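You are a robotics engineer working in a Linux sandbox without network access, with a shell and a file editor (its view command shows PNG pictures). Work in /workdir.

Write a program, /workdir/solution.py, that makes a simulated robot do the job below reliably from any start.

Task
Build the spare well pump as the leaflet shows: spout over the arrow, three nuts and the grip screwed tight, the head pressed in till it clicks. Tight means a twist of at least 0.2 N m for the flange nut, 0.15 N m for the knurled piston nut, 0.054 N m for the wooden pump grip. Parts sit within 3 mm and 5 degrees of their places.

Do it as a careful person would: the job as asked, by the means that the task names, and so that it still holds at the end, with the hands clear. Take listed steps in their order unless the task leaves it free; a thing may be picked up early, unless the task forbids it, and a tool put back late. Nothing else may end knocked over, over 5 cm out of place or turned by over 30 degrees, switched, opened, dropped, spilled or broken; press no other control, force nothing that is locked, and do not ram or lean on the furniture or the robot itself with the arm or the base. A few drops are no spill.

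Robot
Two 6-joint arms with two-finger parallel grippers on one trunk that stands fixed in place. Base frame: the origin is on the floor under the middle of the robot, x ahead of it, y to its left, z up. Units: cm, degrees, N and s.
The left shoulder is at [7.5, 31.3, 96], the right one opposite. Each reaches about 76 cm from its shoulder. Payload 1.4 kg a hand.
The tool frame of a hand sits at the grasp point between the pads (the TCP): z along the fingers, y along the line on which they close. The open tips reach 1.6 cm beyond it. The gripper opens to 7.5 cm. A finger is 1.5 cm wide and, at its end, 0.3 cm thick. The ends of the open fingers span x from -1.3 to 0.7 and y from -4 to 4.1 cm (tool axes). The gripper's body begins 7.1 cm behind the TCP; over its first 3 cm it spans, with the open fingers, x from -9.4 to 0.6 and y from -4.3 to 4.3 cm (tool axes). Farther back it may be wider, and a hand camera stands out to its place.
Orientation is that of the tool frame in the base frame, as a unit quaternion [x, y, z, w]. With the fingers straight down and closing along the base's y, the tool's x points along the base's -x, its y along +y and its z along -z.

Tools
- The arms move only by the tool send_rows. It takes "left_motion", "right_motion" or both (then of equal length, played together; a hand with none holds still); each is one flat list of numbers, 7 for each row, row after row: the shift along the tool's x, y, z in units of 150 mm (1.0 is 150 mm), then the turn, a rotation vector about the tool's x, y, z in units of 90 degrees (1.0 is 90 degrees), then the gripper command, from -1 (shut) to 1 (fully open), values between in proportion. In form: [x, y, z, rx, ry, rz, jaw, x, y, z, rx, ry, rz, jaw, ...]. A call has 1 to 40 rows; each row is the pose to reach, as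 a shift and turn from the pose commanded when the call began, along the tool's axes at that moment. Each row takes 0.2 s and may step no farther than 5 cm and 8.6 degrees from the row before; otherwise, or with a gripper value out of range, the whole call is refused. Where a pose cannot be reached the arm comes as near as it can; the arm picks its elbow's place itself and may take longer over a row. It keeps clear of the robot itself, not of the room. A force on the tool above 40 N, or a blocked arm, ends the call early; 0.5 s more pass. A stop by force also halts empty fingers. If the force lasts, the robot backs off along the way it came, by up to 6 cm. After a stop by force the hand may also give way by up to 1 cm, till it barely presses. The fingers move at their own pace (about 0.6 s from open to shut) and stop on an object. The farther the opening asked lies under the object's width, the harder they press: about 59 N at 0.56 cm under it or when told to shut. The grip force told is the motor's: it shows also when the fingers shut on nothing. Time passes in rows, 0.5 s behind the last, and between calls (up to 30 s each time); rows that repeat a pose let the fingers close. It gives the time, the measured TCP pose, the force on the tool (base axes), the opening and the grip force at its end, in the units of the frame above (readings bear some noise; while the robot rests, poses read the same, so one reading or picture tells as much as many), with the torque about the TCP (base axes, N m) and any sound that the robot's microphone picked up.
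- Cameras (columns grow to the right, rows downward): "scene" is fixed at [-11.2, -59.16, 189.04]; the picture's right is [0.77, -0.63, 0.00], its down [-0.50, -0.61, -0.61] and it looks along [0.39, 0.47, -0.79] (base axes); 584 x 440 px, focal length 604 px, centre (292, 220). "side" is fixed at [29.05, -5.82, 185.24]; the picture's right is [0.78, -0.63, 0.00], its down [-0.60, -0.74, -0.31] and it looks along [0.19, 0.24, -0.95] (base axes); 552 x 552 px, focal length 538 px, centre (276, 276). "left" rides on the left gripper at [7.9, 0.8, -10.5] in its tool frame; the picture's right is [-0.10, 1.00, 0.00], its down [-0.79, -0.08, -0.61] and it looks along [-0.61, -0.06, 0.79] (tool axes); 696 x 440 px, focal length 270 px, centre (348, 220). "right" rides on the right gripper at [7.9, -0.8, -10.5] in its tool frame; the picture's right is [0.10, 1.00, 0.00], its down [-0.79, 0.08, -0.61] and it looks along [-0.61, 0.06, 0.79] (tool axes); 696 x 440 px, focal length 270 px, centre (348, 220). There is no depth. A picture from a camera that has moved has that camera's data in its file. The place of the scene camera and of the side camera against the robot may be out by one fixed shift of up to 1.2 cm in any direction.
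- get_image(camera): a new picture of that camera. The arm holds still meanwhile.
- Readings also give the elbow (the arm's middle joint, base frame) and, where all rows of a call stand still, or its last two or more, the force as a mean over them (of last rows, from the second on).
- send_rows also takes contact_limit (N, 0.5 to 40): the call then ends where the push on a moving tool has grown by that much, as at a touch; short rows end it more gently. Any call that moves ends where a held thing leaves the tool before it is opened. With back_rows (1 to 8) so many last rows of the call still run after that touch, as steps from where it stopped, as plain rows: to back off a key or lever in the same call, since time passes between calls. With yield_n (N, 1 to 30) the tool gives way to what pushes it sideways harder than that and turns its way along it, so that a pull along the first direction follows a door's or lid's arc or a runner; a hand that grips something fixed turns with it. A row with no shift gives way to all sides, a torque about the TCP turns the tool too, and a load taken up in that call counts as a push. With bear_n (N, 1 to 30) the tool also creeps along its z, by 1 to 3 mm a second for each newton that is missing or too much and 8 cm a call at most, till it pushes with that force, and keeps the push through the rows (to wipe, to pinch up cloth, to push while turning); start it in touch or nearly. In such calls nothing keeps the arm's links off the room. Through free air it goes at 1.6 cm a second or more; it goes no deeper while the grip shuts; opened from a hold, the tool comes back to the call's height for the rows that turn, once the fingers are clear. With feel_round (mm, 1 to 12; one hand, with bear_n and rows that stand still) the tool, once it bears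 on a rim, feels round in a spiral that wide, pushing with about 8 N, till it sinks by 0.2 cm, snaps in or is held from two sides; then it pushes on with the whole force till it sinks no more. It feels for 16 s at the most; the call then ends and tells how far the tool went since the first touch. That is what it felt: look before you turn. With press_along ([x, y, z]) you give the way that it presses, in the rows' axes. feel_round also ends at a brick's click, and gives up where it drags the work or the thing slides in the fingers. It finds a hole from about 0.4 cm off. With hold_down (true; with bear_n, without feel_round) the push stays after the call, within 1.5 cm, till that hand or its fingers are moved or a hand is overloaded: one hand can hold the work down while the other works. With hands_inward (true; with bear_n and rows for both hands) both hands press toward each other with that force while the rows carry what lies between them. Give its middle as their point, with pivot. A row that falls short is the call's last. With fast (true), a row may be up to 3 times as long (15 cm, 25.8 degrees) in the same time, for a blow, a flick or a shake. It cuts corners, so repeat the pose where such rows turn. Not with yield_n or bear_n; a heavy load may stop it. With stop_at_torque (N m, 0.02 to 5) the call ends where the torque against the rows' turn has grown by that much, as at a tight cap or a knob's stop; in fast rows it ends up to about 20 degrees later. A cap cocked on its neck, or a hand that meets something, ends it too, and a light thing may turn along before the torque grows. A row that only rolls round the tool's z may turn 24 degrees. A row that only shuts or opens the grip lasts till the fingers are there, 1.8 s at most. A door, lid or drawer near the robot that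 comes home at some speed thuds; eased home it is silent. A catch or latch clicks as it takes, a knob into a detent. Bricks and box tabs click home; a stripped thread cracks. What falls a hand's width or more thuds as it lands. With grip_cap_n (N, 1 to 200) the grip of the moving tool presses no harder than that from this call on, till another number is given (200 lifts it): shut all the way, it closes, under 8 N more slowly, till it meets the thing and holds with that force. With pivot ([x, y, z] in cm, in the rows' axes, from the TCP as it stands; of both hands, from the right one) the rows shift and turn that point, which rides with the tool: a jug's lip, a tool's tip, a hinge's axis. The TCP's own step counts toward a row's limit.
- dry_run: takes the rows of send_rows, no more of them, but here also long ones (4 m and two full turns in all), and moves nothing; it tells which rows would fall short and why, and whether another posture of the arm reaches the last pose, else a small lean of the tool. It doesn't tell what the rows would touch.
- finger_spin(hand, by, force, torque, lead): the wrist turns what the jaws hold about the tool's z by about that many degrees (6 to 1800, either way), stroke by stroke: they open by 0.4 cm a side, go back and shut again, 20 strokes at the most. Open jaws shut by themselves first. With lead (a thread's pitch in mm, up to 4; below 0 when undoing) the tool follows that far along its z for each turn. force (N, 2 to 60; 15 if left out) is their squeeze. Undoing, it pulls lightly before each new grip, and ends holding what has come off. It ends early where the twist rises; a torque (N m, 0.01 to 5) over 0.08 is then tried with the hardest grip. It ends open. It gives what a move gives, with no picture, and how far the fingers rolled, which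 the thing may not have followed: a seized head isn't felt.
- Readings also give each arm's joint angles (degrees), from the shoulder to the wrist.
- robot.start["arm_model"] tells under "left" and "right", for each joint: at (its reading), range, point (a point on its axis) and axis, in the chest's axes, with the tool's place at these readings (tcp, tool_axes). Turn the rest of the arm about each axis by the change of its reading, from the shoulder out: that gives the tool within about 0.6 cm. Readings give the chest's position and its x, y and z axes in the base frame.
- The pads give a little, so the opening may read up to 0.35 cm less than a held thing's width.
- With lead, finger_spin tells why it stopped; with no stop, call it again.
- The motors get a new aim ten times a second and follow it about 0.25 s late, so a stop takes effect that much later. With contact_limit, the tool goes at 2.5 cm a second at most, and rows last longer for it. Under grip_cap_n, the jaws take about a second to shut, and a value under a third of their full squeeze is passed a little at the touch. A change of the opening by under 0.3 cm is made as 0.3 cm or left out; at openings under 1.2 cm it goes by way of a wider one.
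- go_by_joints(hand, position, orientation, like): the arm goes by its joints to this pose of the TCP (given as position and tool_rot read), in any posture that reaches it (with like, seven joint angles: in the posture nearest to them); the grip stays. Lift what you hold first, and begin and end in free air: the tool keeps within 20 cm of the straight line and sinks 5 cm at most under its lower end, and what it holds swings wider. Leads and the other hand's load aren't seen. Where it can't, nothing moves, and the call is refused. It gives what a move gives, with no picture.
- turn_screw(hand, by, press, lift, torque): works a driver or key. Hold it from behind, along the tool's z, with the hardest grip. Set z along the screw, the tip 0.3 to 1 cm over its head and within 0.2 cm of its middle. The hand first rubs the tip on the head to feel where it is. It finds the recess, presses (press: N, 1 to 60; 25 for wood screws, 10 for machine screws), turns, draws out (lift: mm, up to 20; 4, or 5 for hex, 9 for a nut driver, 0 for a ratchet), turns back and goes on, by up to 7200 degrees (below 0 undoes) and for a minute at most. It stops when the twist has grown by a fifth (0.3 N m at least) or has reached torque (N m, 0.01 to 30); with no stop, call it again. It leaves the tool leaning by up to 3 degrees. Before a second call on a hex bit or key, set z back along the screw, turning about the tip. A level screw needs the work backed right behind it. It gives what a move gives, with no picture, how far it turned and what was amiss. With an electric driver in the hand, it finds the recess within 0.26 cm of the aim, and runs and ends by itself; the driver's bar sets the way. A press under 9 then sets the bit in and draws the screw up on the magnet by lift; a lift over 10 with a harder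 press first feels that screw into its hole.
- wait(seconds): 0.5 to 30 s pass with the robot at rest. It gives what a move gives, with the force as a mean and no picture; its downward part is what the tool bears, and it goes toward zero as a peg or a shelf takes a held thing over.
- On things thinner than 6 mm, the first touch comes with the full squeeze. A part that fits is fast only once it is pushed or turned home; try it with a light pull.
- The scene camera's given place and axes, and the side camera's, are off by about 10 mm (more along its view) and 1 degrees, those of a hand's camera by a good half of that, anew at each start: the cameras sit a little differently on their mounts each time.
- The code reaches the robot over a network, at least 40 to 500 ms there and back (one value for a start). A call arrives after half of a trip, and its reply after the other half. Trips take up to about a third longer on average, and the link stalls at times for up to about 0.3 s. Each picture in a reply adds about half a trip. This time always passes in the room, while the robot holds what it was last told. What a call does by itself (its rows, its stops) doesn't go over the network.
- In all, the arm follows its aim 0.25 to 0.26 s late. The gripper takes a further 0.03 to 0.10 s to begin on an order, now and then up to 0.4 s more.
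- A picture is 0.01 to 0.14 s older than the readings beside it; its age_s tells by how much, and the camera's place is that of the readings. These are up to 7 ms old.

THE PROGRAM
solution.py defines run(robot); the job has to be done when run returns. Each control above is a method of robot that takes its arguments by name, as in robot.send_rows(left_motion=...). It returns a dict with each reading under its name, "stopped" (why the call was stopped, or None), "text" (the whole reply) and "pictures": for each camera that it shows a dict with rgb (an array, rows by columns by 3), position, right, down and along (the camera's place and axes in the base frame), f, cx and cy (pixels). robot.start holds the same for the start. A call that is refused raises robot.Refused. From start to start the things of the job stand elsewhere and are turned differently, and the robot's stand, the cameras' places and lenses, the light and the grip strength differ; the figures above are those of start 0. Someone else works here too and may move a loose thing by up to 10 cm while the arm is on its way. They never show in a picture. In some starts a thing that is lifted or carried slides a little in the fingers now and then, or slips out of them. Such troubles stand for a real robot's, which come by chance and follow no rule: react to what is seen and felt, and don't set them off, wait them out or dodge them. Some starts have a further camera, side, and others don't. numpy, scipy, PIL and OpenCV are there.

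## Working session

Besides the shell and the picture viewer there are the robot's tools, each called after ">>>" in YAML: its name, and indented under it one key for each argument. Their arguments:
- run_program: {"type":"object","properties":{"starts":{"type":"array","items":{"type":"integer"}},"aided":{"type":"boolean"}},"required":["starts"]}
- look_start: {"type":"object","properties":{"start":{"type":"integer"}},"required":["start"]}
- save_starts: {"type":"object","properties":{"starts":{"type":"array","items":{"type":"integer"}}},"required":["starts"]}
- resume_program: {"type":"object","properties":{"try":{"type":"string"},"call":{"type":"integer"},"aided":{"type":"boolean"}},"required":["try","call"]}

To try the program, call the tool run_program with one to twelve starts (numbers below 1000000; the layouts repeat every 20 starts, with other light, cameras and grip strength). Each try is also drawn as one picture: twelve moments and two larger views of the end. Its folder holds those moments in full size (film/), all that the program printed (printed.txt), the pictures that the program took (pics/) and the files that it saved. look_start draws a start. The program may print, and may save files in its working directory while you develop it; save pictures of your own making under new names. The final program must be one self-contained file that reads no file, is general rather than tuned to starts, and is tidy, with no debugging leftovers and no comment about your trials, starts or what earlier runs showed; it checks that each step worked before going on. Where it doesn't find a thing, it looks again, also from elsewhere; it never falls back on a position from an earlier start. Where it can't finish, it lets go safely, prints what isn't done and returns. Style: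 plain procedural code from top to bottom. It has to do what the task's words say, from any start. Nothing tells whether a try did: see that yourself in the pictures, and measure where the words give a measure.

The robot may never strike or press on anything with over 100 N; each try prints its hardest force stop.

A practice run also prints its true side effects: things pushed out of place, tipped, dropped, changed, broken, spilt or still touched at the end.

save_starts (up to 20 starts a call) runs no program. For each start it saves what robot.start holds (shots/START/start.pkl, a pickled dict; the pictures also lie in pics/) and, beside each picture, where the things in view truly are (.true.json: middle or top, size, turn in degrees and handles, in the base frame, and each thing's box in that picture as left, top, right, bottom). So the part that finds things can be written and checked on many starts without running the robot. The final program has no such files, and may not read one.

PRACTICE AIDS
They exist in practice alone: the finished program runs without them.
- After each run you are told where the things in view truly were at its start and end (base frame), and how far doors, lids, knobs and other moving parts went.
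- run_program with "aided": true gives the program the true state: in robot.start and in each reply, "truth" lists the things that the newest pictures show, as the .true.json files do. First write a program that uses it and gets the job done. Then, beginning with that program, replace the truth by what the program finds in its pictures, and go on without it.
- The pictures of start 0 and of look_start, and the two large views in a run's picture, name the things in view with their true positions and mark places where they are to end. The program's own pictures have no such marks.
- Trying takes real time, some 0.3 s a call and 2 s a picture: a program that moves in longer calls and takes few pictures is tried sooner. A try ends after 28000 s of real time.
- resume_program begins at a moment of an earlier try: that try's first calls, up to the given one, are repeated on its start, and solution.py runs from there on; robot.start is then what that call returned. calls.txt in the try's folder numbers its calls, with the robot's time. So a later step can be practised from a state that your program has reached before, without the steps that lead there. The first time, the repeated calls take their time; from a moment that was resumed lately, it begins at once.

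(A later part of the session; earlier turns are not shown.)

```bash
cd /workdir; cat src/a_*.py src/b_*.py src/c_*.py src/g_*.py
```

```text
"""Builds the spare well pump with two arms and their hand cameras.

Lengths are in cm and angles in degrees; poses are 4 x 4 matrices in the base frame.
One Kalman filter holds the errors of both arms and the poses of all parts, and every
picture corrects it by fitting the edges of the parts' shapes.
"""
from collections import Counter
from functools import partial
from itertools import product
from types import SimpleNamespace

import cv2
import numpy as np
from scipy.spatial.transform import Rotation

X, Y, Z = np.eye(3)
TABLE_TOP, BOARD_TOP = 72.0, 73.2
HANDS = ('left', 'right')
SIDE = {'left': 1.0, 'right': -1.0}
OTHER = {'left': 'right', 'right': 'left'}
world = SimpleNamespace()


class Trouble(Exception):
    """A step did not work."""


# ---------------------------------------------------------------- geometry

def unit(v):
    v = np.asarray(v, float)
    return v / np.maximum(norm(v)[..., None], 1e-12)


def norm(v):
    return np.linalg.norm(v, axis=-1)


def wrap(angle):
    return (angle + 180) % 360 - 180


def bearing(v):
    return np.degrees(np.arctan2(v[..., 1], v[..., 0]))


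def between(a, b):
    return np.degrees(np.arccos(np.clip(unit(a) @ unit(b), -1, 1)))


def shift(x=0.0, y=0.0, z=0.0):
    T = np.eye(4)
    T[:3, 3] = x, y, z
    return T


def turn(axis, degrees, about=(0.0, 0.0, 0.0)):
    T = np.eye(4)
    T[:3, :3] = cv2.Rodrigues(np.radians(degrees) * np.asarray(axis, float))[0]
    T[:3, 3] = about - T[:3, :3] @ about
    return T


def pose(step):
    """The pose for a shift and a rotation vector."""
    return shift(*step[:3]) @ turn(step[3:], 1.0)


def step_of(T):
    return np.r_[T[:3, 3], Rotation.from_matrix(T[:3, :3]).as_rotvec(degrees=True)]


def inverse(T):
    return np.linalg.inv(T)


def apply(T, points):
    return np.asarray(points, float) @ T[:3, :3].T + T[:3, 3]


def glide(start, end, step=3.0, angle=7.0):
    """Evenly spaced poses on the straight way from start to end."""
    whole = step_of(inverse(start) @ end)
    count = int(np.ceil(max(norm(whole[:3]) / step, norm(whole[3:]) / angle, 1)))
    return [start @ pose(whole * i / count) for i in range(1, count + 1)]


def twists(T):
    """Maps a small step in the frame T to a twist about the base frame's origin."""
    A = np.zeros((6, 6))
    A[:3, :3] = T[:3, :3]
    A[3:, 3:] = np.radians(T[:3, :3])
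    A[:3, 3:] = np.cross(T[:3, 3], A[3:, 3:].T).T
    return A


def circle(radius, z, x=0.0, y=0.0, corners=36):
    a = np.arange(corners) * 2 * np.pi / corners
    return np.c_[x + radius * np.cos(a), y + radius * np.sin(a), np.full(corners, float(z))]


def level(points, z):
    return np.c_[np.array(points, float), np.full(len(points), float(z))]


def rectangle(x0, x1, y0, y1):
    return [(x1, y0), (x1, y1), (x0, y1), (x0, y0)]


def loft(low, high, colour, frame=np.eye(4), rims=(True, True)):
    """A convex solid between two outlines, with the edges that a camera can see on it."""
    low, high = apply(frame, low), apply(frame, high)
    after = np.roll(np.arange(len(low)), -1)
    sides = unit(np.cross(low[after] + high[after] - low - high, high + high[after] - low - low[after]))
    up = np.tile(frame[:3, 2], (len(low), 1))
    corners = np.vstack([low, high])
    normals = np.vstack([sides, -up[:1], up[:1]])
    edges = [(low[after], high[after], sides, sides[after], (sides * sides[after]).sum(1) < 0.9)]
    edges += [(rim, rim[after], sides, face, np.ones(len(rim), bool))
              for rim, face, seen in ((low, -up, rims[0]), (high, up, rims[1])) if seen]
    return SimpleNamespace(normals=normals, offsets=(normals @ corners.T).max(1), corners=corners, colour=colour,
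                           middle=corners.mean(0), radius=norm(corners - corners.mean(0)).max(),
                           edges=[np.concatenate(column) for column in zip(*edges)])


def tube(radius, z0, z1, colour, x=0.0, y=0.0, **more):
    return loft(circle(radius, z0, x, y), circle(radius, z1, x, y), colour, **more)


def slab(outline, z0, z1, colour, **more):
    return loft(level(outline, z0), level(outline, z1), colour, **more)


def mark(outline, facing=1.0):
    """The rim of a hole or of a painted sign on a level face."""
    face = np.tile(Z * facing, (len(outline), 1))
    return SimpleNamespace(normals=None, colour=-1,
                           edges=[outline, np.roll(outline, -1, 0), face, face, np.ones(len(outline), bool)])


def shape(pieces, spacing):
    """Joins solids and marks, and sets points along all their edges."""
    columns = []
    for piece in pieces:
        a, b, face1, face2, sharp = piece.edges
        count = np.ceil(norm(b - a) / spacing - 0.013).astype(int).clip(1)
        i = np.repeat(np.arange(len(a)), count)
        t = (np.arange(len(i)) - np.repeat(np.cumsum(count) - count, count) + 0.5) / count[i]
        columns.append((a[i] + (b - a)[i] * t[:, None], (b - a)[i] / count[i, None], face1[i], face2[i], sharp[i],
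                        np.full(len(i), piece.colour)))
    at, along, face1, face2, sharp, colour = map(np.concatenate, zip(*columns))
    return SimpleNamespace(at=at, along=along, face1=face1, face2=face2, sharp=sharp, colour=colour,
                           solids=[piece for piece in pieces if piece.normals is not None])


def hidden(eye, points, bodies, colours=None):
    """Tells for each point whether one of the (shape, pose) bodies, or one of its colour, is between it and the eye."""
    result = np.zeros(len(points), bool)
    for body, T in bodies:
        back = inverse(T)
        start = apply(back, eye)
        ways = apply(back, points) - start
        rays = unit(ways)
        for solid in body.solids:
            middle = solid.middle - start
            asked = ~result if colours is None else ~result & (colours == solid.colour)
            near = np.nonzero(asked & (middle @ middle - (rays @ middle) ** 2 < solid.radius ** 2))[0]
            if len(near):
                slope = ways[near] @ solid.normals.T
                t = (solid.offsets - 0.03 - solid.normals @ start) / np.where(np.abs(slope) < 1e-9, 1e-9, slope)
                result[near] = np.where(slope < 0, t, 0).max(1) < np.where(slope >= 0, t, 1).min(1).clip(max=1)
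    return result


def distance(points, bodies, limit=3.0):
    """How far each point is from the nearest body, up to a limit; below zero inside of one."""
    result = np.full(len(points), limit)
    for body, T in bodies:
        for solid in body.solids:
            away = points - apply(T, solid.middle)
            near = np.nonzero(np.einsum('ij,ij->i', away, away) < (solid.radius + limit) ** 2)[0]
            if len(near):
                local = (points[near] - T[:3, 3]) @ T[:3, :3]
                result[near] = np.minimum(result[near], (local @ solid.normals.T - solid.offsets).max(1))
    return result

# ---------------------------------------------------------------- the shapes of the parts and of the hand

# The rod's grey is either dark or bright like steel, which also stands for all other colours.
WOOD, DARK, BLUE, BRASS, LEATHER, HANDLE, TABLE, GREY, STEEL = range(9)
STUD_Y, STUD_TOP, FLANGE_TOP, GASKET_WIDTH, BARREL_HEIGHT, ROD_TOP = 6.6, 6.4, 3.5, 6.16, 12.45, 16.5
ALONG_X, ALONG_Y = turn(Y, 90), turn(X, -90)
OPEN = 7.5


def flange_outline():
    a = np.linspace(-1.32, 1.32, 11)
    end = np.c_[-1.28 * np.sin(a), STUD_Y + 1.28 * np.cos(a)]
    return np.vstack([(3.08, 0), end, (-3.08, 0), -end])


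def gasket_shape(squash):
    """The rubber gasket, narrowed to some share of its width as it is between the fingers."""
    scale = (squash, 1, 1)
    holes = [circle(1.9, 0.3)] + [circle(0.54, 0.3, y=y, corners=16) for y in (STUD_Y, -STUD_Y)]
    return shape([slab(flange_outline() * scale[:2], 0, 0.3, DARK)] + [mark(hole * scale) for hole in holes], 0.3)


SHAPES = {
    'board': shape([slab(rectangle(-15.9, 15.9, -41.9, 41.9), -1.2, 0, WOOD, rims=(False, True))], 1.0),
    'foot': shape([slab(rectangle(-6.12, 6.12, -9.95, 9.95), 0, 1.42, DARK),
                   slab(flange_outline(), 1.42, FLANGE_TOP, DARK),
                   tube(0.36, FLANGE_TOP, STUD_TOP - 0.05, STEEL, y=STUD_Y),
                   tube(0.36, FLANGE_TOP, STUD_TOP - 0.05, STEEL, y=-STUD_Y),
                   tube(0.92, -7.5, -2.5, DARK, x=-2.5, frame=ALONG_X, rims=(True, False)),
                   mark(circle(1.05, FLANGE_TOP)), mark(level([(3.43, 1.28), (3.43, -1.28), (5.5, 0)], 1.42))], 0.3),
    'gasket': gasket_shape(1.0),
    'barrel': shape([slab(flange_outline(), 0, 0.74, BLUE), tube(2.78, 0.74, BARREL_HEIGHT, BLUE),
                     tube(0.92, 2.3, 6.2, BLUE, x=-9.55, frame=ALONG_X, rims=(False, False)),
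                     tube(0.92, 7.18, 9.4, BLUE, x=7.13, rims=(True, False)),
                     mark(circle(2.22, BARREL_HEIGHT)), mark(circle(0.51, 0.74, y=STUD_Y, corners=16)),
                     mark(circle(0.51, 0.74, y=-STUD_Y, corners=16))], 0.3),
    'poppet': shape([tube(0.87, 0, 1.54, BRASS, rims=(True, False)), tube(1.52, 1.54, 1.94, BRASS),
                     tube(0.63, 1.94, 3.23, BRASS)], 0.2),
    'nut': shape([tube(0.79, 0, 0.5, DARK, rims=(True, False)), tube(1.31, 0.5, 1.57, DARK),
                  mark(circle(0.4, 1.57, corners=16))], 0.2),
    'piston': shape([tube(2.03, 0, 1.39, BRASS), tube(0.39, 1.39, ROD_TOP - 0.05, GREY)], 0.3),
    'seal': shape([tube(2.12, 0, 1.35, LEATHER)], 0.2),
    'knurl': shape([tube(1.19, 0, 2.58, BRASS), mark(circle(0.39, 2.58, corners=16)),
                    mark(circle(0.39, 0, corners=16), -1)], 0.2),
    'head': shape([tube(2.1, 0, 0.78, BLUE, rims=(True, False)), tube(2.88, 0.78, 1.5, BLUE),
                   tube(1.03, 1.5, 2.73, BRASS), mark(circle(0.43, 2.73, corners=16))], 0.2),
    'grip': shape([tube(0.86, 0, 1.8, STEEL, rims=(True, False)),
                   tube(1.08, -4.43, 4.43, HANDLE, y=-2.77, frame=ALONG_Y)], 0.2),
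}
SHAPES['nut1'] = SHAPES['nut2'] = SHAPES['nut']
DISC = shape([tube(2.03, 0, 1.39, BRASS)], 0.3)
FAR_STUD = {key: shape([tube(1.3, 0, STUD_TOP, STEEL, y=y)], 5.0) for key, y in (('stud1', STUD_Y), ('stud2', -STUD_Y))}
LARGE_PARTS = ('foot', 'barrel', 'gasket', 'head', 'grip')
SMALL_PARTS = ('piston', 'poppet', 'knurl', 'seal', 'nut1', 'nut2')
PARTS = ('foot', 'gasket', 'barrel', 'poppet', 'nut1', 'nut2', 'piston', 'seal', 'knurl', 'head', 'grip')

# Cuts through a finger: z, x of its back and of its front, y of its inner and of its outer face.
FINGER_CUTS = ((-6.1, -7.5, 0.92, 0.15, 2.3), (-4.66, -5.57, 0.91, 0.15, 2.0), (-2.98, -3.92, 0.92, 0.06, 1.29),
               (-1.32, -2.76, 0.89, 0.02, 0.61), (1.24, -0.56, 0.87, -0.04, 0.16), (1.6, -0.26, 0.69, 0.0, 0.16))


def finger_shape(side, cuts):
    outlines = [level(rectangle(back, front, *sorted((side * inner, side * outer))), z)
                for z, back, front, inner, outer in cuts]
    return shape([loft(low, high, DARK, rims=(False, high is outlines[-1]))
                  for low, high in zip(outlines, outlines[1:])], 0.25)


FINGERS = {side: finger_shape(side, FINGER_CUTS) for side in (1, -1)}
CARRIAGE = shape([slab(rectangle(-9.4, 0.9, -3.6, 3.6), -10, -5.9, DARK)], 5.0)


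def hand_bodies(T, gap):
    """The two fingers and their carriages."""
    return [(body, T @ shift(y=side * (gap / 2 + out))) for side in (1, -1)
            for body, out in ((FINGERS[side], 0), (CARRIAGE, -0.6))]


# ---------------------------------------------------------------- the arm

LINKS = (((0, 0, 0), 2, 0), ((2, 0, 0), 1, 0), ((0, 0, 26.4), 1, -90), ((24.5, 0, 6), 1, -90),
         ((0, 0, -7.4), 0, 0), ((0, 0, 0), 2, 0))
WRIST = np.array([-4.4, 0, -16.63])
WRIST_TO_TOOL = shift(*WRIST) @ turn(Y, 180)
MASSES = (0.0, 1.4, 1.0, 0.45, 0.4, 0.8)
LENS = {hand: shift(7.9, 0.8 * s, -10.5) @ turn(Z, 90 + 5.61 * s) @ turn(X, -37.75) for hand, s in SIDE.items()}


def shoulder(hand):
    return np.array([6.0, 30 * SIDE[hand], 96.0])


def chain(hand, angles):
    """The tool's pose, each joint's twist per degree, and the torque that gravity puts on each joint."""
    T, points, axes = shift(*shoulder(hand)), [], []
    for (offset, axis, zero), angle in zip(LINKS, angles):
        T = T @ shift(*offset) @ turn(np.eye(3)[axis], angle + zero)
        points.append(T[:3, 3])
        axes.append(T[:3, axis])
    T, points, axes = T @ WRIST_TO_TOOL, np.array(points), np.array(axes)
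    centres = np.vstack([(points[:5] + points[1:]) / 2, apply(T, (-4, 0, -9))])
    moments = np.cross(centres[None] - points[:, None], -0.0981 * Z) * np.triu(np.ones((6, 1)) * MASSES)[..., None]
    return T, np.radians(np.c_[np.cross(points, axes), axes].T), (moments.sum(1) * axes).sum(1)


def joints(hand, T):
    """Joint angles for one tool pose or many, and by how many degrees they stay inside their ranges."""
    R = T[..., :3, :3]
    wrist = T[..., :3, 3] + R @ WRIST - shoulder(hand)
    base = np.arctan2(wrist[..., 1], wrist[..., 0])
    c, s = np.cos(base)[..., None], np.sin(base)[..., None]
    out, across, up = c * R[..., 0, :] + s * R[..., 1, :], c * R[..., 1, :] - s * R[..., 0, :], R[..., 2, :]
    tilt = np.arctan2(out[..., 2], up[..., 2]) % (2 * np.pi)
    swing = np.arcsin(across[..., 2].clip(-1, 1))
    c, s = -np.cos(tilt), -np.sin(tilt)
    roll = np.arctan2(-np.cos(swing) * across[..., 0] - np.sin(swing) * (s * out[..., 0] + c * up[..., 0]),
                      s * up[..., 0] - c * out[..., 0])
    r = np.hypot(wrist[..., 0], wrist[..., 1]) - 2 - 7.4 * np.sin(tilt)
    h = wrist[..., 2] - 7.4 * np.cos(tilt)
    span = np.hypot(r, h)
    bend = np.arccos(((span ** 2 - 26.4 ** 2 - 25.224 ** 2) / (2 * 26.4 * 25.224)).clip(-1, 1))
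    lift = np.arctan2(r, h) - np.arctan2(25.224 * np.sin(bend), 26.4 + 25.224 * np.cos(bend))
    elbow = bend + np.radians(13.76)
    q = np.degrees(np.stack([base, lift, elbow, tilt - lift - elbow, swing, roll], -1))
    room = np.min(np.array([110, 88, 160, 88, 88, 118]) - np.abs(q), -1)
    return q, np.minimum(room, 5 * (51.3 - span))


def forearm(hand, T):
    """For many tool poses, points along the forearm and the wrist."""
    base, lift, elbow, wrist = np.radians(joints(hand, T)[0].T[:4])
    out = np.c_[np.cos(base), np.sin(base), 0 * base]
    bend = shoulder(hand) + out * (2 + 26.4 * np.sin(lift))[:, None] + Z * 26.4 * np.cos(lift)[:, None]
    centre = T[:, :3, 3] + T[:, :3, :3] @ WRIST
    tilt = (lift + elbow + wrist)[:, None]
    joint = centre - 7.4 * (out * np.sin(tilt) + Z * np.cos(tilt))
    return np.stack([joint + share * (bend - joint) for share in (0, 0.25, 0.5, 0.75, 1)], 1)


def aim(point, heading, pitch):
    """A tool pose with level jaws; its fingers lean from straight down by pitch, toward heading."""
    return shift(*point) @ turn(Z, heading) @ turn(Y, 180 - pitch)



# ---------------------------------------------------------------- keeping clear

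LEAFLET = shape([loft(level(rectangle(16.5, 45, -23, 23), -1.2), level(rectangle(31, 45, -23, 23), 27), WOOD)], 50.0)
TRUNK = shape([slab(rectangle(-20, 17.8, -45, 45), 50, 88, DARK), tube(10, 88, 140, DARK, x=-8)]
              + [tube(8, 88, 100, DARK, *shoulder(hand)[:2]) for hand in HANDS], 50.0)
# Balls that cover the gripper's body, its wrist and its camera: x, y, z and radius.
BALLS = np.array([(x, y, -8.2, 2.2) for x in (-7.4, -4.3, -1.2) for y in (-2.3, 2.3)]
                 + [(-4.4, 0, -12, 3.2), (-4.4, 0, -16.6, 3.6), (-8.5, 0, -16.6, 4.2), (0.5, 0, -11, 1.0),
                    (3, 0, -11, 0.8), (5.5, 0, -11, 0.8), (8.5, 0.8, -11.2, 1.6)])
# The radius of a forearm, and the further room that the robot keeps between it and the other arm.
FOREARM, ELBOW_ROOM = 4.5, 3.0


def hand_balls(hand, poses, gap):
    """Middles and radii of balls that cover a hand and its forearm, for many poses."""
    points = [apply(shift(y=side * gap / 2), FINGERS[side].at[::3]) for side in (1, -1)]
    points += [[(x, side * (gap / 2 + 2.4), z) for x in (-9.3, -6, -2.5, 0.9) for z in (-6, -9)] for side in (1, -1)]
    points = np.vstack(points)
    radii = np.r_[0.7 * np.clip(-(points[:, 2] + 1) / 5, 0, 1), BALLS[:, 3], np.full(5, FOREARM)]
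    points = np.vstack([points, BALLS[:, :3] * (1, SIDE[hand], 1)])
    middles = points @ poses[:, :3, :3].transpose(0, 2, 1) + poses[:, None, :3, 3]
    return np.concatenate([middles, forearm(hand, poses)], 1), radii


def carried(holder):
    """The parts that ride with a hand or with another part."""
    held = [name for name in PARTS if name in world.frames and world.frames[name].parent == holder]
    return held + [rider for name in held for rider in carried(name)]


def obstacles(skip=()):
    bodies = [(SHAPES[name], where(name)) for name in PARTS if name in world.frames and name not in skip]
    return bodies + ([(LEAFLET, where('board'))] if 'board' in world.frames else [])


def clearance(hand, poses, gap, bodies, load=(), other=None):
    """For each pose, how far a hand and its load are from the top, the bodies, the other hand and the end of reach."""
    poses = np.array(poses)
    readings = poses @ (inverse(where(hand)) @ shift(*world.errors[hand][18:]) @ world.read[hand])
    readings[:, :3, 3] -= world.errors[hand][18:]
    result = joints(hand, readings)[1] / 2 - 1
    reached = result > -1
    if reached.any():
        poses = poses[reached]
        middles, radii = hand_balls(hand, poses, gap)
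        if len(load):
            middles = np.concatenate([middles, load @ poses[:, :3, :3].transpose(0, 2, 1) + poses[:, None, :3, 3]], 1)
            radii = np.r_[radii, np.zeros(len(load))]
        points = middles.reshape(-1, 3)
        free = distance(points, bodies + [(TRUNK, np.eye(4))], 8.5) - np.tile(0.7 * (radii == BALLS[-1, 3]), len(poses))
        free = np.minimum(free, points[:, 2] - ground(points) + 0.3)
        if other is not None:
            apart = distance_to_hand(points, OTHER[hand], other) - np.tile(ELBOW_ROOM * (radii == FOREARM), len(poses))
            free = np.minimum(free, apart)
        result[reached] = np.minimum(result[reached], (free.reshape(len(poses), -1) - radii).min(1))
    return result


def distance_to_hand(points, hand, T):
    middles, radii = hand_balls(hand, T[None], world.gap[hand])
    result = distance(points, hand_bodies(T, world.gap[hand]), 12.0)
    for middle, radius in zip(middles[0][radii > 0.75], radii[radii > 0.75]):
        result = np.minimum(result, norm(points - middle) - radius - ELBOW_ROOM * (radius == FOREARM))
    return result


def load_points(hand):
    points = [apply(inverse(where(hand)) @ where(name), SHAPES[name].at[::5]) for name in carried(hand)]
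    return np.vstack(points) if points else ()


def natural(hand, T, offset, share):
    """A pose moved from T toward the shoulder, aside and up, and turned by some share toward the arm's own direction."""
    out = unit((T[:3, 3] - shoulder(hand)) * (1, 1, 0))
    point = T[:3, 3] + offset @ np.array([-out, np.cross(Z, out), Z])
    pitch = between(T[:3, 2], -Z)
    easy = aim(point, bearing(out), pitch if carried(hand) else max(pitch, 45))
    T = shift(*point - T[:3, 3]) @ T
    return T @ pose(share * step_of(inverse(T) @ easy))


def find_way(hand, goal, gap):
    """The shortest of many ways by which a hand gets to a goal untouched, with its load over the table, or None."""
    start, bodies, load, other = where(hand), obstacles(carried(hand)), load_points(hand), where(OTHER[hand])
    ends = clearance(hand, [start, goal], gap, bodies, load, other) - 0.25
    chance, ways, top = np.random.default_rng(1), [[start, goal]], max(start[2, 3], goal[2, 3])
    for i in range(600):
        size, vias = 3 + i / 24, []
        for T in (start, goal):
            offset = size * chance.uniform((-0.5, -0.6, 0), (1, 0.6, 1)) * (1, i % 3 == 0, 1)
            vias.append(natural(hand, T, offset + (top - T[2, 3]) * chance.integers(2) * Z, max(chance.uniform(-0.5, 1), 0)))
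        ways.append([start] + (vias, vias[:1], vias[1:], vias)[i % 4] + [goal])
    if len(load):
        rim = min(inside_board(start[:3, 3]), inside_board(goal[:3, 3]), 0) - 0.1
        ways = [way for way in ways if min(inside_board(T[:3, 3]) for T in way) > rim]
    ways.sort(key=lambda way: sum(norm(b[:3, 3] - a[:3, 3]) for a, b in zip(way, way[1:])))
    for berth in (2.0, 0.6):
        for way in ways:
            poses = [start] + [T for a, b in zip(way, way[1:]) for T in glide(a, b, 1.5, 6.0)]
            gone = np.r_[0, np.cumsum(norm(np.diff([T[:3, 3] for T in poses], axis=0)))]
            need = np.minimum(berth, np.minimum(ends[0] + 0.15 * gone, ends[1] + 0.15 * (gone[-1] - gone)))
            if all((clearance(hand, poses[k::4], gap, bodies, load, other) >= need[k::4]).all()
                   for k in (2, 0, 1, 3) if k < len(poses)):
                return way[1:]
    return None
```

```bash
cd /workdir; cat src/h_*.py src/j_*.py src/k_*.py
```

```text
# ---------------------------------------------------------------- moving and looking

TRIM_LIMIT = np.array([1.5, 1.5, 1.5, 4, 4, 4])
# Degrees by which each joint trails its command per N m.
GIVE = np.degrees(1 / np.array([360, 360, 360, 13.5, 13.5, 13.5]))
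WEIGHTS = {'barrel': 4.0, 'piston': 2.1, 'knurl': 0.7, 'head': 0.7, 'poppet': 0.6}
# A thing counts as lost once it has been missed in this many pictures in a row.
MISSES = 3


def note(reply):
    world.reply = reply
    world.clicked |= 'snap' in reply['text'] or 'click' in reply['text']
    for hand in HANDS:
        note_pose(hand, read_pose(reply, hand))
        world.gap[hand] = reply[hand + '_finger_gap']


def send(legs, **options):
    """Plays rows of (commanded pose, opening) for one hand or both, and tells whether all of them ran."""
    motion = {}
    for hand, rows in legs.items():
        back = inverse(world.sent[hand])
        motion[hand + '_motion'] = [float(value) for T, gap in rows
                                    for value in (*step_of(back @ T) / (15, 15, 15, 90, 90, 90), 2 * gap / OPEN - 1)]
    reply = world.robot.send_rows(**motion, **options)
    note(reply)
    done = not reply['stopped'] and 'out of reach' not in reply['text']
    for hand, rows in legs.items():
        world.sent[hand], world.jaw[hand] = rows[-1]
        if not done:
            world.trim[hand] = np.eye(4)
            world.sent[hand] = command(hand, where(hand))
    for hand, grasp in list(world.grasp.items()):
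        if grasp.part == 'gasket' and 'left the tool' in (reply['stopped'] or '') or world.gap[hand] < grasp.least:
            release(hand)
            world.misses[grasp.part] = MISSES
            raise Trouble(f'the {grasp.part} has slipped out of the {hand} hand')
    return done


def command(hand, T, point=0 * Z, force=0 * Z):
    """The pose to send so that a hand's soft joints bear its load at T, and put a force on a point."""
    reading, lift = reading_for(hand, T) @ world.trim[hand], sum(WEIGHTS.get(name, 0) for name in carried(hand)) * Z
    q = joints(hand, reading)[0]
    ideal, axes, _ = chain(hand, q)
    torques = np.degrees(axes.T @ np.r_[force + lift, np.cross(point, force) + np.cross(T[:3, 3], lift)]) / 100
    return chain(hand, q + torques * (GIVE + world.errors[hand][12:18]))[0] @ inverse(ideal) @ reading


def play(hand, poses, gap):
    return all(send({hand: [(T, gap) for T in poses[i:i + 40]]}) for i in range(0, len(poses), 40))


def go(hand, T, gap=None, step=2.0):
    """Moves a hand straight to a pose."""
    return play(hand, glide(world.sent[hand], command(hand, T), step, 8.2), world.jaw[hand] if gap is None else gap)


def miss(hand, T):
    """How far a hand is from a pose, with 8 degrees counted as a centimetre."""
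    step = step_of(inverse(where(hand)) @ T)
    return max(norm(step[:3]), norm(step[3:]) / 8)


def settle(hand, T, marks, tolerance, upward=0.4):
    """Moves through free air until the marks, given in the tool's axes, truly are where the pose T puts them."""
    for _ in range(8):
        if not go(hand, T) or norm((apply(T, marks) - apply(where(hand), marks)) * (1, 1, upward)).max() < tolerance:
            break
        step = step_of(inverse(where(hand)) @ T)
        trim = step_of(world.trim[hand]) + step * (0.9 if norm(step[:3]) > 0.3 else 0.4)
        world.trim[hand] = pose(trim.clip(-TRIM_LIMIT, TRIM_LIMIT))


def push(hand, stations):
    """Takes a hand through stations of (pose, point, force on that point)."""
    poses = [world.sent[hand]]
    for station in stations:
        poses += glide(poses[-1], command(hand, *station), 1.0, 3.0)
    return play(hand, poses[1:] + 3 * poses[-1:], world.jaw[hand])


def set_jaws(hand, gap, rows=1, **options):
    send({hand: [(world.sent[hand], min(gap, OPEN))] * rows}, **options)


def gets_to(hand, goal, gap):
    """Takes a hand through free air to a pose, and tells whether it got there."""
    way = find_way(hand, goal, world.gap[hand] if gap is None else max(gap, world.gap[hand]))
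    world.trim[hand] = np.eye(4)
    if way is None or not all(go(hand, T, gap, 4.0) for T in way):
        return False
    lag = step_of(inverse(world.read[hand]) @ world.sent[hand])
    if not carried(hand) and (norm(lag[:3]) > 0.4 or norm(lag[3:]) > 1.2):
        # Rows count from the pose last commanded, which a stop leaves in doubt; a free arm shows it.
        world.sent[hand] = world.read[hand]
        go(hand, goal)
    return True


def travel(hand, goal, gap=None, first=True):
    """Takes a hand to a pose; if need be, the other hand gets out of the way."""
    for attempt in range(3):
        if gets_to(hand, goal, gap):
            return
        if attempt == 0 and first and not carried(OTHER[hand]):
            park(OTHER[hand], False)
    raise Trouble(f'the {hand} hand finds no free way')


def park(hand, first=True):
    T = aim((27, 38 * SIDE[hand], 101), -10 * SIDE[hand], 20)
    if miss(hand, T) > 3:
        travel(hand, T, None, first)


def park_both():
    for hand in sorted(HANDS, key=lambda hand: -where(hand)[1, 3] * SIDE[hand]):
        park(hand)


def make_room(hand):
    if not carried(OTHER[hand]):
        park(OTHER[hand])


def picture(hand):
    squeezed = [world.gap[holder] + 0.1 for holder, grasp in world.grasp.items() if grasp.part == 'gasket']
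    SHAPES['gasket'] = gasket_shape(min(squeezed + [GASKET_WIDTH]) / GASKET_WIDTH)
    view = new_view(hand, world.robot.get_image(camera=hand)['pictures'][hand])
    paint(view)
    return view


def count_misses(report):
    for name, verdict in report.items():
        if name in PARTS and verdict.size > 40 and not verdict.vague:
            world.misses[name] = world.misses[name] + 1 if poor(verdict) else 0


def look(hand):
    view = picture(hand)
    view.report = digest(view)
    count_misses(view.report)
    return view


def look_both(hand):
    return look(OTHER[hand]), look(hand)


def watch(hand, point, across=None):
    """Sets a hand's camera on a point, looking across a direction, or else across the other hand's line of sight."""
    poses = [aim(point, heading, pitch) @ shift(-1.5, 0, -far)
             for heading in range(-120, 121, 10) for pitch in (35, 50, 65, 80) for far in (7, 11, 15, 20)]
    partner, choices = where(OTHER[hand]), []
    bodies = hand_bodies(partner, world.gap[OTHER[hand]]) + obstacles(carried(OTHER[hand]))
    sight = unit((point - apply(partner, LENS[OTHER[hand]][:3, 3])) * (1, 1, 0)) if across is None else across
    for T, room in zip(poses, clearance(hand, poses, OPEN, obstacles(), other=partner)):
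        if room > 2:
            eye = apply(T, LENS[hand][:3, 3])
            way = unit(point - eye)
            marks = point - 1.2 * way + np.outer((-0.5, 0, 0.5), np.cross(way, Z)) + 0.3 * Z
            score = (1 - abs(way @ sight) - 0.5 * abs(way[2] + 0.4) - hidden(eye, marks, bodies).mean()
                     - 0.03 * norm(point - eye) + 0.1 * min(room, 5) - 0.002 * miss(hand, T))
            choices.append((score, T))
    choices.sort(key=lambda entry: -entry[0])
    if not any(miss(hand, T) < 2 or gets_to(hand, T, OPEN) for _, T in choices[:30:6]):
        raise Trouble(f'the {hand} hand finds no place to watch from')


# ---------------------------------------------------------------- screwing

def find_on_seat(name, views):
    """Finds how far down its stud or rod a part sits, and lets it ride with that from now on."""
    depths = np.arange(SEATS[name].rest - (0.05 if name == 'knurl' else 0.7), SEATS[name].home + 0.3, 0.05)
    scores = match(SHAPES[name], where(SEATS[name].base) @ shift(*SEATS[name].point), -np.outer(depths, Z),
                   [(view, uncovered(view, view.hands)) for view in views], 0.05)
    seat(name, depths[scores.argmax()], (0.03, 0.03, 0.1, 1, 1, 0.1))
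    for view in views:
        view.report = digest(view)
    expect(name, *views)


def plan_strokes(hand, key, pitches):
    """The hold and the widest free range of headings for turning a part clockwise about its axis, or None."""
    name, other = GRASPS[key].part, where(OTHER[hand]) if carried(OTHER[hand]) else None
    headings, bodies, best = np.arange(130, -131, -5), obstacles([name, 'seal'] if name == 'knurl' else [name]), (0, None)
    for pitch in pitches:
        job = SimpleNamespace(key=key, hold=hold_on(key, 0, pitch), gap=GRASPS[key].width + 1.4)
        poses = np.array([stroke_pose(job, heading) for heading in headings])
        sunk = shift(z=0 if name == 'piston' else depth_of(name) - SEATS[name].home) @ poses
        free = np.minimum(*(clearance(hand, P, job.gap, bodies, other=other) for P in (poses, sunk)))
        free[1:][np.abs(np.diff(joints(hand, poses)[0][:, :3], axis=0)).max(1) > 7] = 0
        for count in range(5, 18):
            room = np.lib.stride_tricks.sliding_window_view(free, count).min(1)
            score = count + 10 * min(room.max(), 0.7) + min(room.max(), 2)
            if room.max() > 0.2 and score > best[0]:
                windows = np.nonzero(room > room.max() - 0.08)[0]
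                job.first = headings[windows[len(windows) // 2]]
                job.last = job.first - 5 * (count - 1)
                best = (score, job)
    return best[1]


def find_strokes(hand, key, pitches):
    job = make_way(partial(plan_strokes, hand, key, pitches))
    if not job:
        raise Trouble(f'the {hand} hand has no room to turn the {GRASPS[key].part}')
    return job


def stroke_pose(job, heading):
    grasp = GRASPS[job.key]
    return shift(*apply(where(grasp.part), grasp.point) - grasp.point + 0.3 * Z) @ turn(Z, heading) @ job.hold


def sweep(hand, job, start, end, gap, count=5):
    """Rows that work the jaws and then take a hand round the job's axis, easing in and out."""
    shares = (1 - np.cos(np.linspace(0, np.pi, count + 1))) / 2
    return [(command(hand, stroke_pose(job, start + share * (end - start))), gap) for share in shares]


def begin_strokes(hand, job):
    middle = (job.first + job.last) / 2
    travel(hand, stroke_pose(job, middle) @ shift(z=-3), job.gap)
    expect(GRASPS[job.key].part, look(hand))
    settle(hand, stroke_pose(job, middle), [GRASPS[job.key].pads], 0.15, 1.0)
    world.trim[hand] = pose(step_of(world.trim[hand]) * (0.5, 0.5, 0.5, 0, 0, 0))
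    send({hand: sweep(hand, job, middle, job.first, job.gap)}, fast=True)


def three_strokes(jobs):
    """Turns parts on by three quick strokes, with one hand or with both; after a stop the hands begin anew."""
    legs = {}
    for hand, job in jobs.items():
        shut = 0.1 if job.key == 'neck' else GRASPS[job.key].width - 0.35
        legs[hand] = 3 * (sweep(hand, job, job.first, job.last, shut) + sweep(hand, job, job.last, job.first, job.gap))
    if not send(legs, fast=True):
        for hand, job in jobs.items():
            set_jaws(hand, job.gap, 2)
            go(hand, shift(z=0.3) @ where(hand) @ shift(z=-3))
            look(hand)
        for hand, job in jobs.items():
            begin_strokes(hand, job)


def run_down(jobs):
    """Turns nuts down their threads until they sink no farther."""
    depths = {hand: [] for hand in jobs}
    for hand, job in jobs.items():
        begin_strokes(hand, job)
    while jobs:
        three_strokes(jobs)
        things_may_slide(1)
        for hand, job in list(jobs.items()):
            loosen(job.key, (0, 0, 0.1, 0, 0, 0))
            if OTHER[hand] in world.grasp:
                slacken(OTHER[hand], 0.5)
            look(hand)
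            depths[hand].append(depth_of(job.key))
            stalled = len(depths[hand]) > 3 and depths[hand][-1] < max(depths[hand][:-3]) + 0.05
            if stalled and depths[hand][-1] < SEATS[job.key].home - 0.25:
                raise Trouble(f'the {job.key} does not run down its thread')
            if stalled or depths[hand][-1] > SEATS[job.key].home - 0.02:
                jobs = {other: jobs[other] for other in jobs if other != hand}


def twist_on(hand, name):
    """The twist, in N m, with which a part resists a hand that turns it clockwise."""
    lever = (where(hand) - where(name))[:3, 3] / 100
    return world.reply[hand + '_wrist_torque'][2] + np.cross(lever, world.reply[hand + '_force'])[2]


def hard_stroke(hand, job, enough):
    """One slow stroke with the hardest grip, cut short at enough twist; gives the highest twist that it met."""
    go(hand, stroke_pose(job, job.first), job.gap)
    shut_on(hand, GRASPS[job.key], 200)
    headings, felt = np.linspace(job.first, max(job.last, job.first - 60), 6), []
    for start, end in zip(headings, headings[1:]):
        rows = sweep(hand, job, start, end, 0.0, 2)[1:]
        send({hand: rows + rows[-1:] * 3})
        felt.append(twist_on(hand, job.key))
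        if felt[-1] > enough:
            break
    set_jaws(hand, job.gap, 4)
    friction = twist_on(hand, job.key)
    go(hand, stroke_pose(job, end))
    send({hand: sweep(hand, job, end, job.first, job.gap)}, fast=True)
    return max(felt) - friction


def tighten(hand, job, twist):
    """Makes hard strokes until two of them have met this twist."""
    felt = []
    while sum(value > twist for value in felt) < 2:
        if len(felt) == 20:
            raise Trouble(f'the {job.key} does not get tight')
        felt.append(hard_stroke(hand, job, twist + 0.12))
        things_may_slide(1.5)
        loosen(job.key, (0, 0, 0.03, 0, 0, 0))
        if OTHER[hand] in world.grasp:
            slacken(OTHER[hand], 0.5)
        look(hand)
    if depth_of(job.key) < SEATS[job.key].home - 0.25:
        raise Trouble(f'the {job.key} is stuck above its seat')
    withdraw(hand)


# ---------------------------------------------------------------- bringing the foot within reach of both hands

# Drawn by a stud, the foot turns about a point this far along the line of its studs; the pull that it takes.
TRAIL, PULL = 18.0, 11.0


def strain(points):
    """How far a place for the foot is outside of where both hands work at ease."""
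    far = np.max([norm((points - shoulder(hand))[..., :2]) for hand in HANDS], 0)
    return np.max([far - 56.5, points[..., 0] - 52.5, 50.5 - points[..., 0], 0 * far], 0)


def foot_goal():
    """The nearest handy pose at which the foot is free on the board, its arrow toward the robot."""
    outline = SHAPES['foot'].at[::10] * (-1, -1, 0)
    bodies = obstacles(['foot', *SMALL_PARTS, *carried('foot')]) + racks()
    spots = grid(np.arange(46, 70), np.arange(-12, 25), BOARD_TOP)
    for spot in spots[np.argsort(4 * strain(spots) + norm(spots - where('foot')[:3, 3]))]:
        if inside_board(outline + spot).min() > 0 and distance(outline + spot + 2 * Z, bodies, 6).min() > 4.5:
            return shift(*spot) @ turn(Z, 180)
    raise Trouble('there is no room for the foot')


def dragged(T, key, way):
    """The poses through which the foot goes when a stud is drawn along a straight way."""
    poses, count = [T], int(norm(way)) + 1
    for _ in range(count):
        stud = apply(poses[-1], GRASPS[key].point)
        line = unit((stud - poses[-1][:3, 3]) * (1, 1, 0))
        angle = np.degrees(np.cross(line, way / count)[2] / TRAIL)
        poses.append(shift(*way / count) @ turn(Z, angle, stud) @ poses[-1])
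    return poses


def next_drag(T, goal):
    """Which stud to draw next and along what way, or None if the foot is near enough to its goal."""
    skew = wrap(bearing(goal[:3, 0]) - bearing(T[:3, 0]))
    near = norm((goal - T)[:2, 3])
    if abs(skew) < 10 and (near < 1.5 or near < 4 and strain(T[:3, 3]) < 2):
        return None
    ahead = goal @ turn(Z, np.clip(skew, -50, 50) - skew)
    ways = {key: (apply(ahead, GRASPS[key].point) - apply(T, GRASPS[key].point)) * (1, 1, 0) for key in ('stud1', 'stud2')}
    for key, way in ways.items():
        across = np.cross(Z, unit((apply(T, GRASPS[key].point) - T[:3, 3]) * (1, 1, 0)))
        way += across * np.clip(skew / 15, -5, 5) * (abs(skew) > 30)
    key = max(ways, key=lambda key: norm(ways[key]))
    return key, ways[key] * min(1, 12 / norm(ways[key]))


def foot_track(goal):
    poses = [where('foot')]
    for _ in range(20):
        drag = next_drag(poses[-1], goal)
        if drag:
            poses += dragged(poses[-1], *drag)[2::2]
    return [(SHAPES['foot'], T) for T in poses + [goal]]


def off_track(name, track):
    """Tells whether a part is out of the way of the foot, and, if it is the standing piston, of the hands."""
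    points = apply(where(name), SHAPES[name].at[::5])
    points[:, 2] = BOARD_TOP + 0.7
    if name == 'piston' and where(name)[2, 2] > 0.5:
        return distance(points, track, 9).min() > 5 and norm((lanes() - where(name)[:3, 3])[:, :2]).min() > 7.5
    return distance(points, track, 9).min() > 2


def find_foot(hand, guess, stud):
    """Finds how the foot has turned about the stud by which it was drawn."""
    view, moves = picture(hand), grid(*[np.arange(-1.5, 1.6, 0.3)] * 2, 0)
    turned = [turn(Z, angle, stud) @ guess for angle in range(-24, 25, 3)]
    masked = [(view, uncovered(view, view.hands))]
    scores = np.array([match(SHAPES['foot'], T, moves, masked, 0.15) for T in turned])
    i, j = np.unravel_index(scores.argmax(), scores.shape)
    lay('foot', shift(*moves[j]) @ turned[i])
    view.report = digest(view)
    expect('foot', view)


def plan_drag(goal):
    """The stud, the way, the hand and the hold for the next drag, or None."""
    key, way = next_drag(where('foot'), goal)
    other = 'stud1' if key == 'stud2' else 'stud2'
    for key, way in ((key, way), (key, way / 2), (other, 6 * unit((goal - where('foot'))[:3, 3]))):
        poses, point = dragged(where('foot'), key, way), GRASPS[key].point

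        def rate(hand, holds):
            return np.min([clearance(hand, shift(*apply(T, point) - apply(poses[0], point)) @ poses[0] @ holds,
                                     GRASPS[key].opening, obstacles(['foot']) + [(FAR_STUD[key], T)]) - 0.5
                           for T in (poses[0], poses[len(poses) // 2], poses[-1])], 0)

        taker = choose_hold(key, poses[0], (40, 30, 50, 60), rate)
        if taker:
            return key, way, *taker
    return None


def drag(key, way, hand, hold):
    reach(hand, key, hold)
    shut_on(hand, GRASPS[key], 200)
    start, stud = where(hand), apply(where('foot'), GRASPS[key].point)
    steps = np.linspace(0, 1, int(norm(way) / 0.7) + 2)
    for share, pull in ((steps[:1], PULL), (steps[1:], PULL), (steps[-1:], 0)):
        if not push(hand, [(shift(*way * s) @ start, stud + way * s, pull * unit(way)) for s in share]):
            break
    moved = (where(hand) - start)[:3, 3] * (1, 1, 0)
    set_jaws(hand, GRASPS[key].opening, 2)
    go(hand, shift(z=3) @ where(hand) @ shift(z=-5))
    find_foot(hand, dragged(where('foot'), key, moved)[-1], stud + moved)


def place_foot():
    goal = foot_goal()
    world.site = goal[:3, 3]
    for _ in range(30):
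        if not next_drag(where('foot'), goal):
            world.site, world.track = where('foot')[:3, 3], []
            return
        track = foot_track(goal)
        world.track = track[::3] + track[-1:]
        blocking = [name for name in SMALL_PARTS if not on_seat(name) and not off_track(name, track)]
        if blocking:
            name = min(blocking, key=lambda name: where(name)[0, 3] - 50 * (name == 'piston'))
            move_aside(name, partial(off_track, name, track))
        else:
            plan = make_way(partial(plan_drag, goal))
            if not plan:
                raise Trouble('the foot is out of reach')
            drag(*plan)
    raise Trouble('the foot does not get to its place')
```

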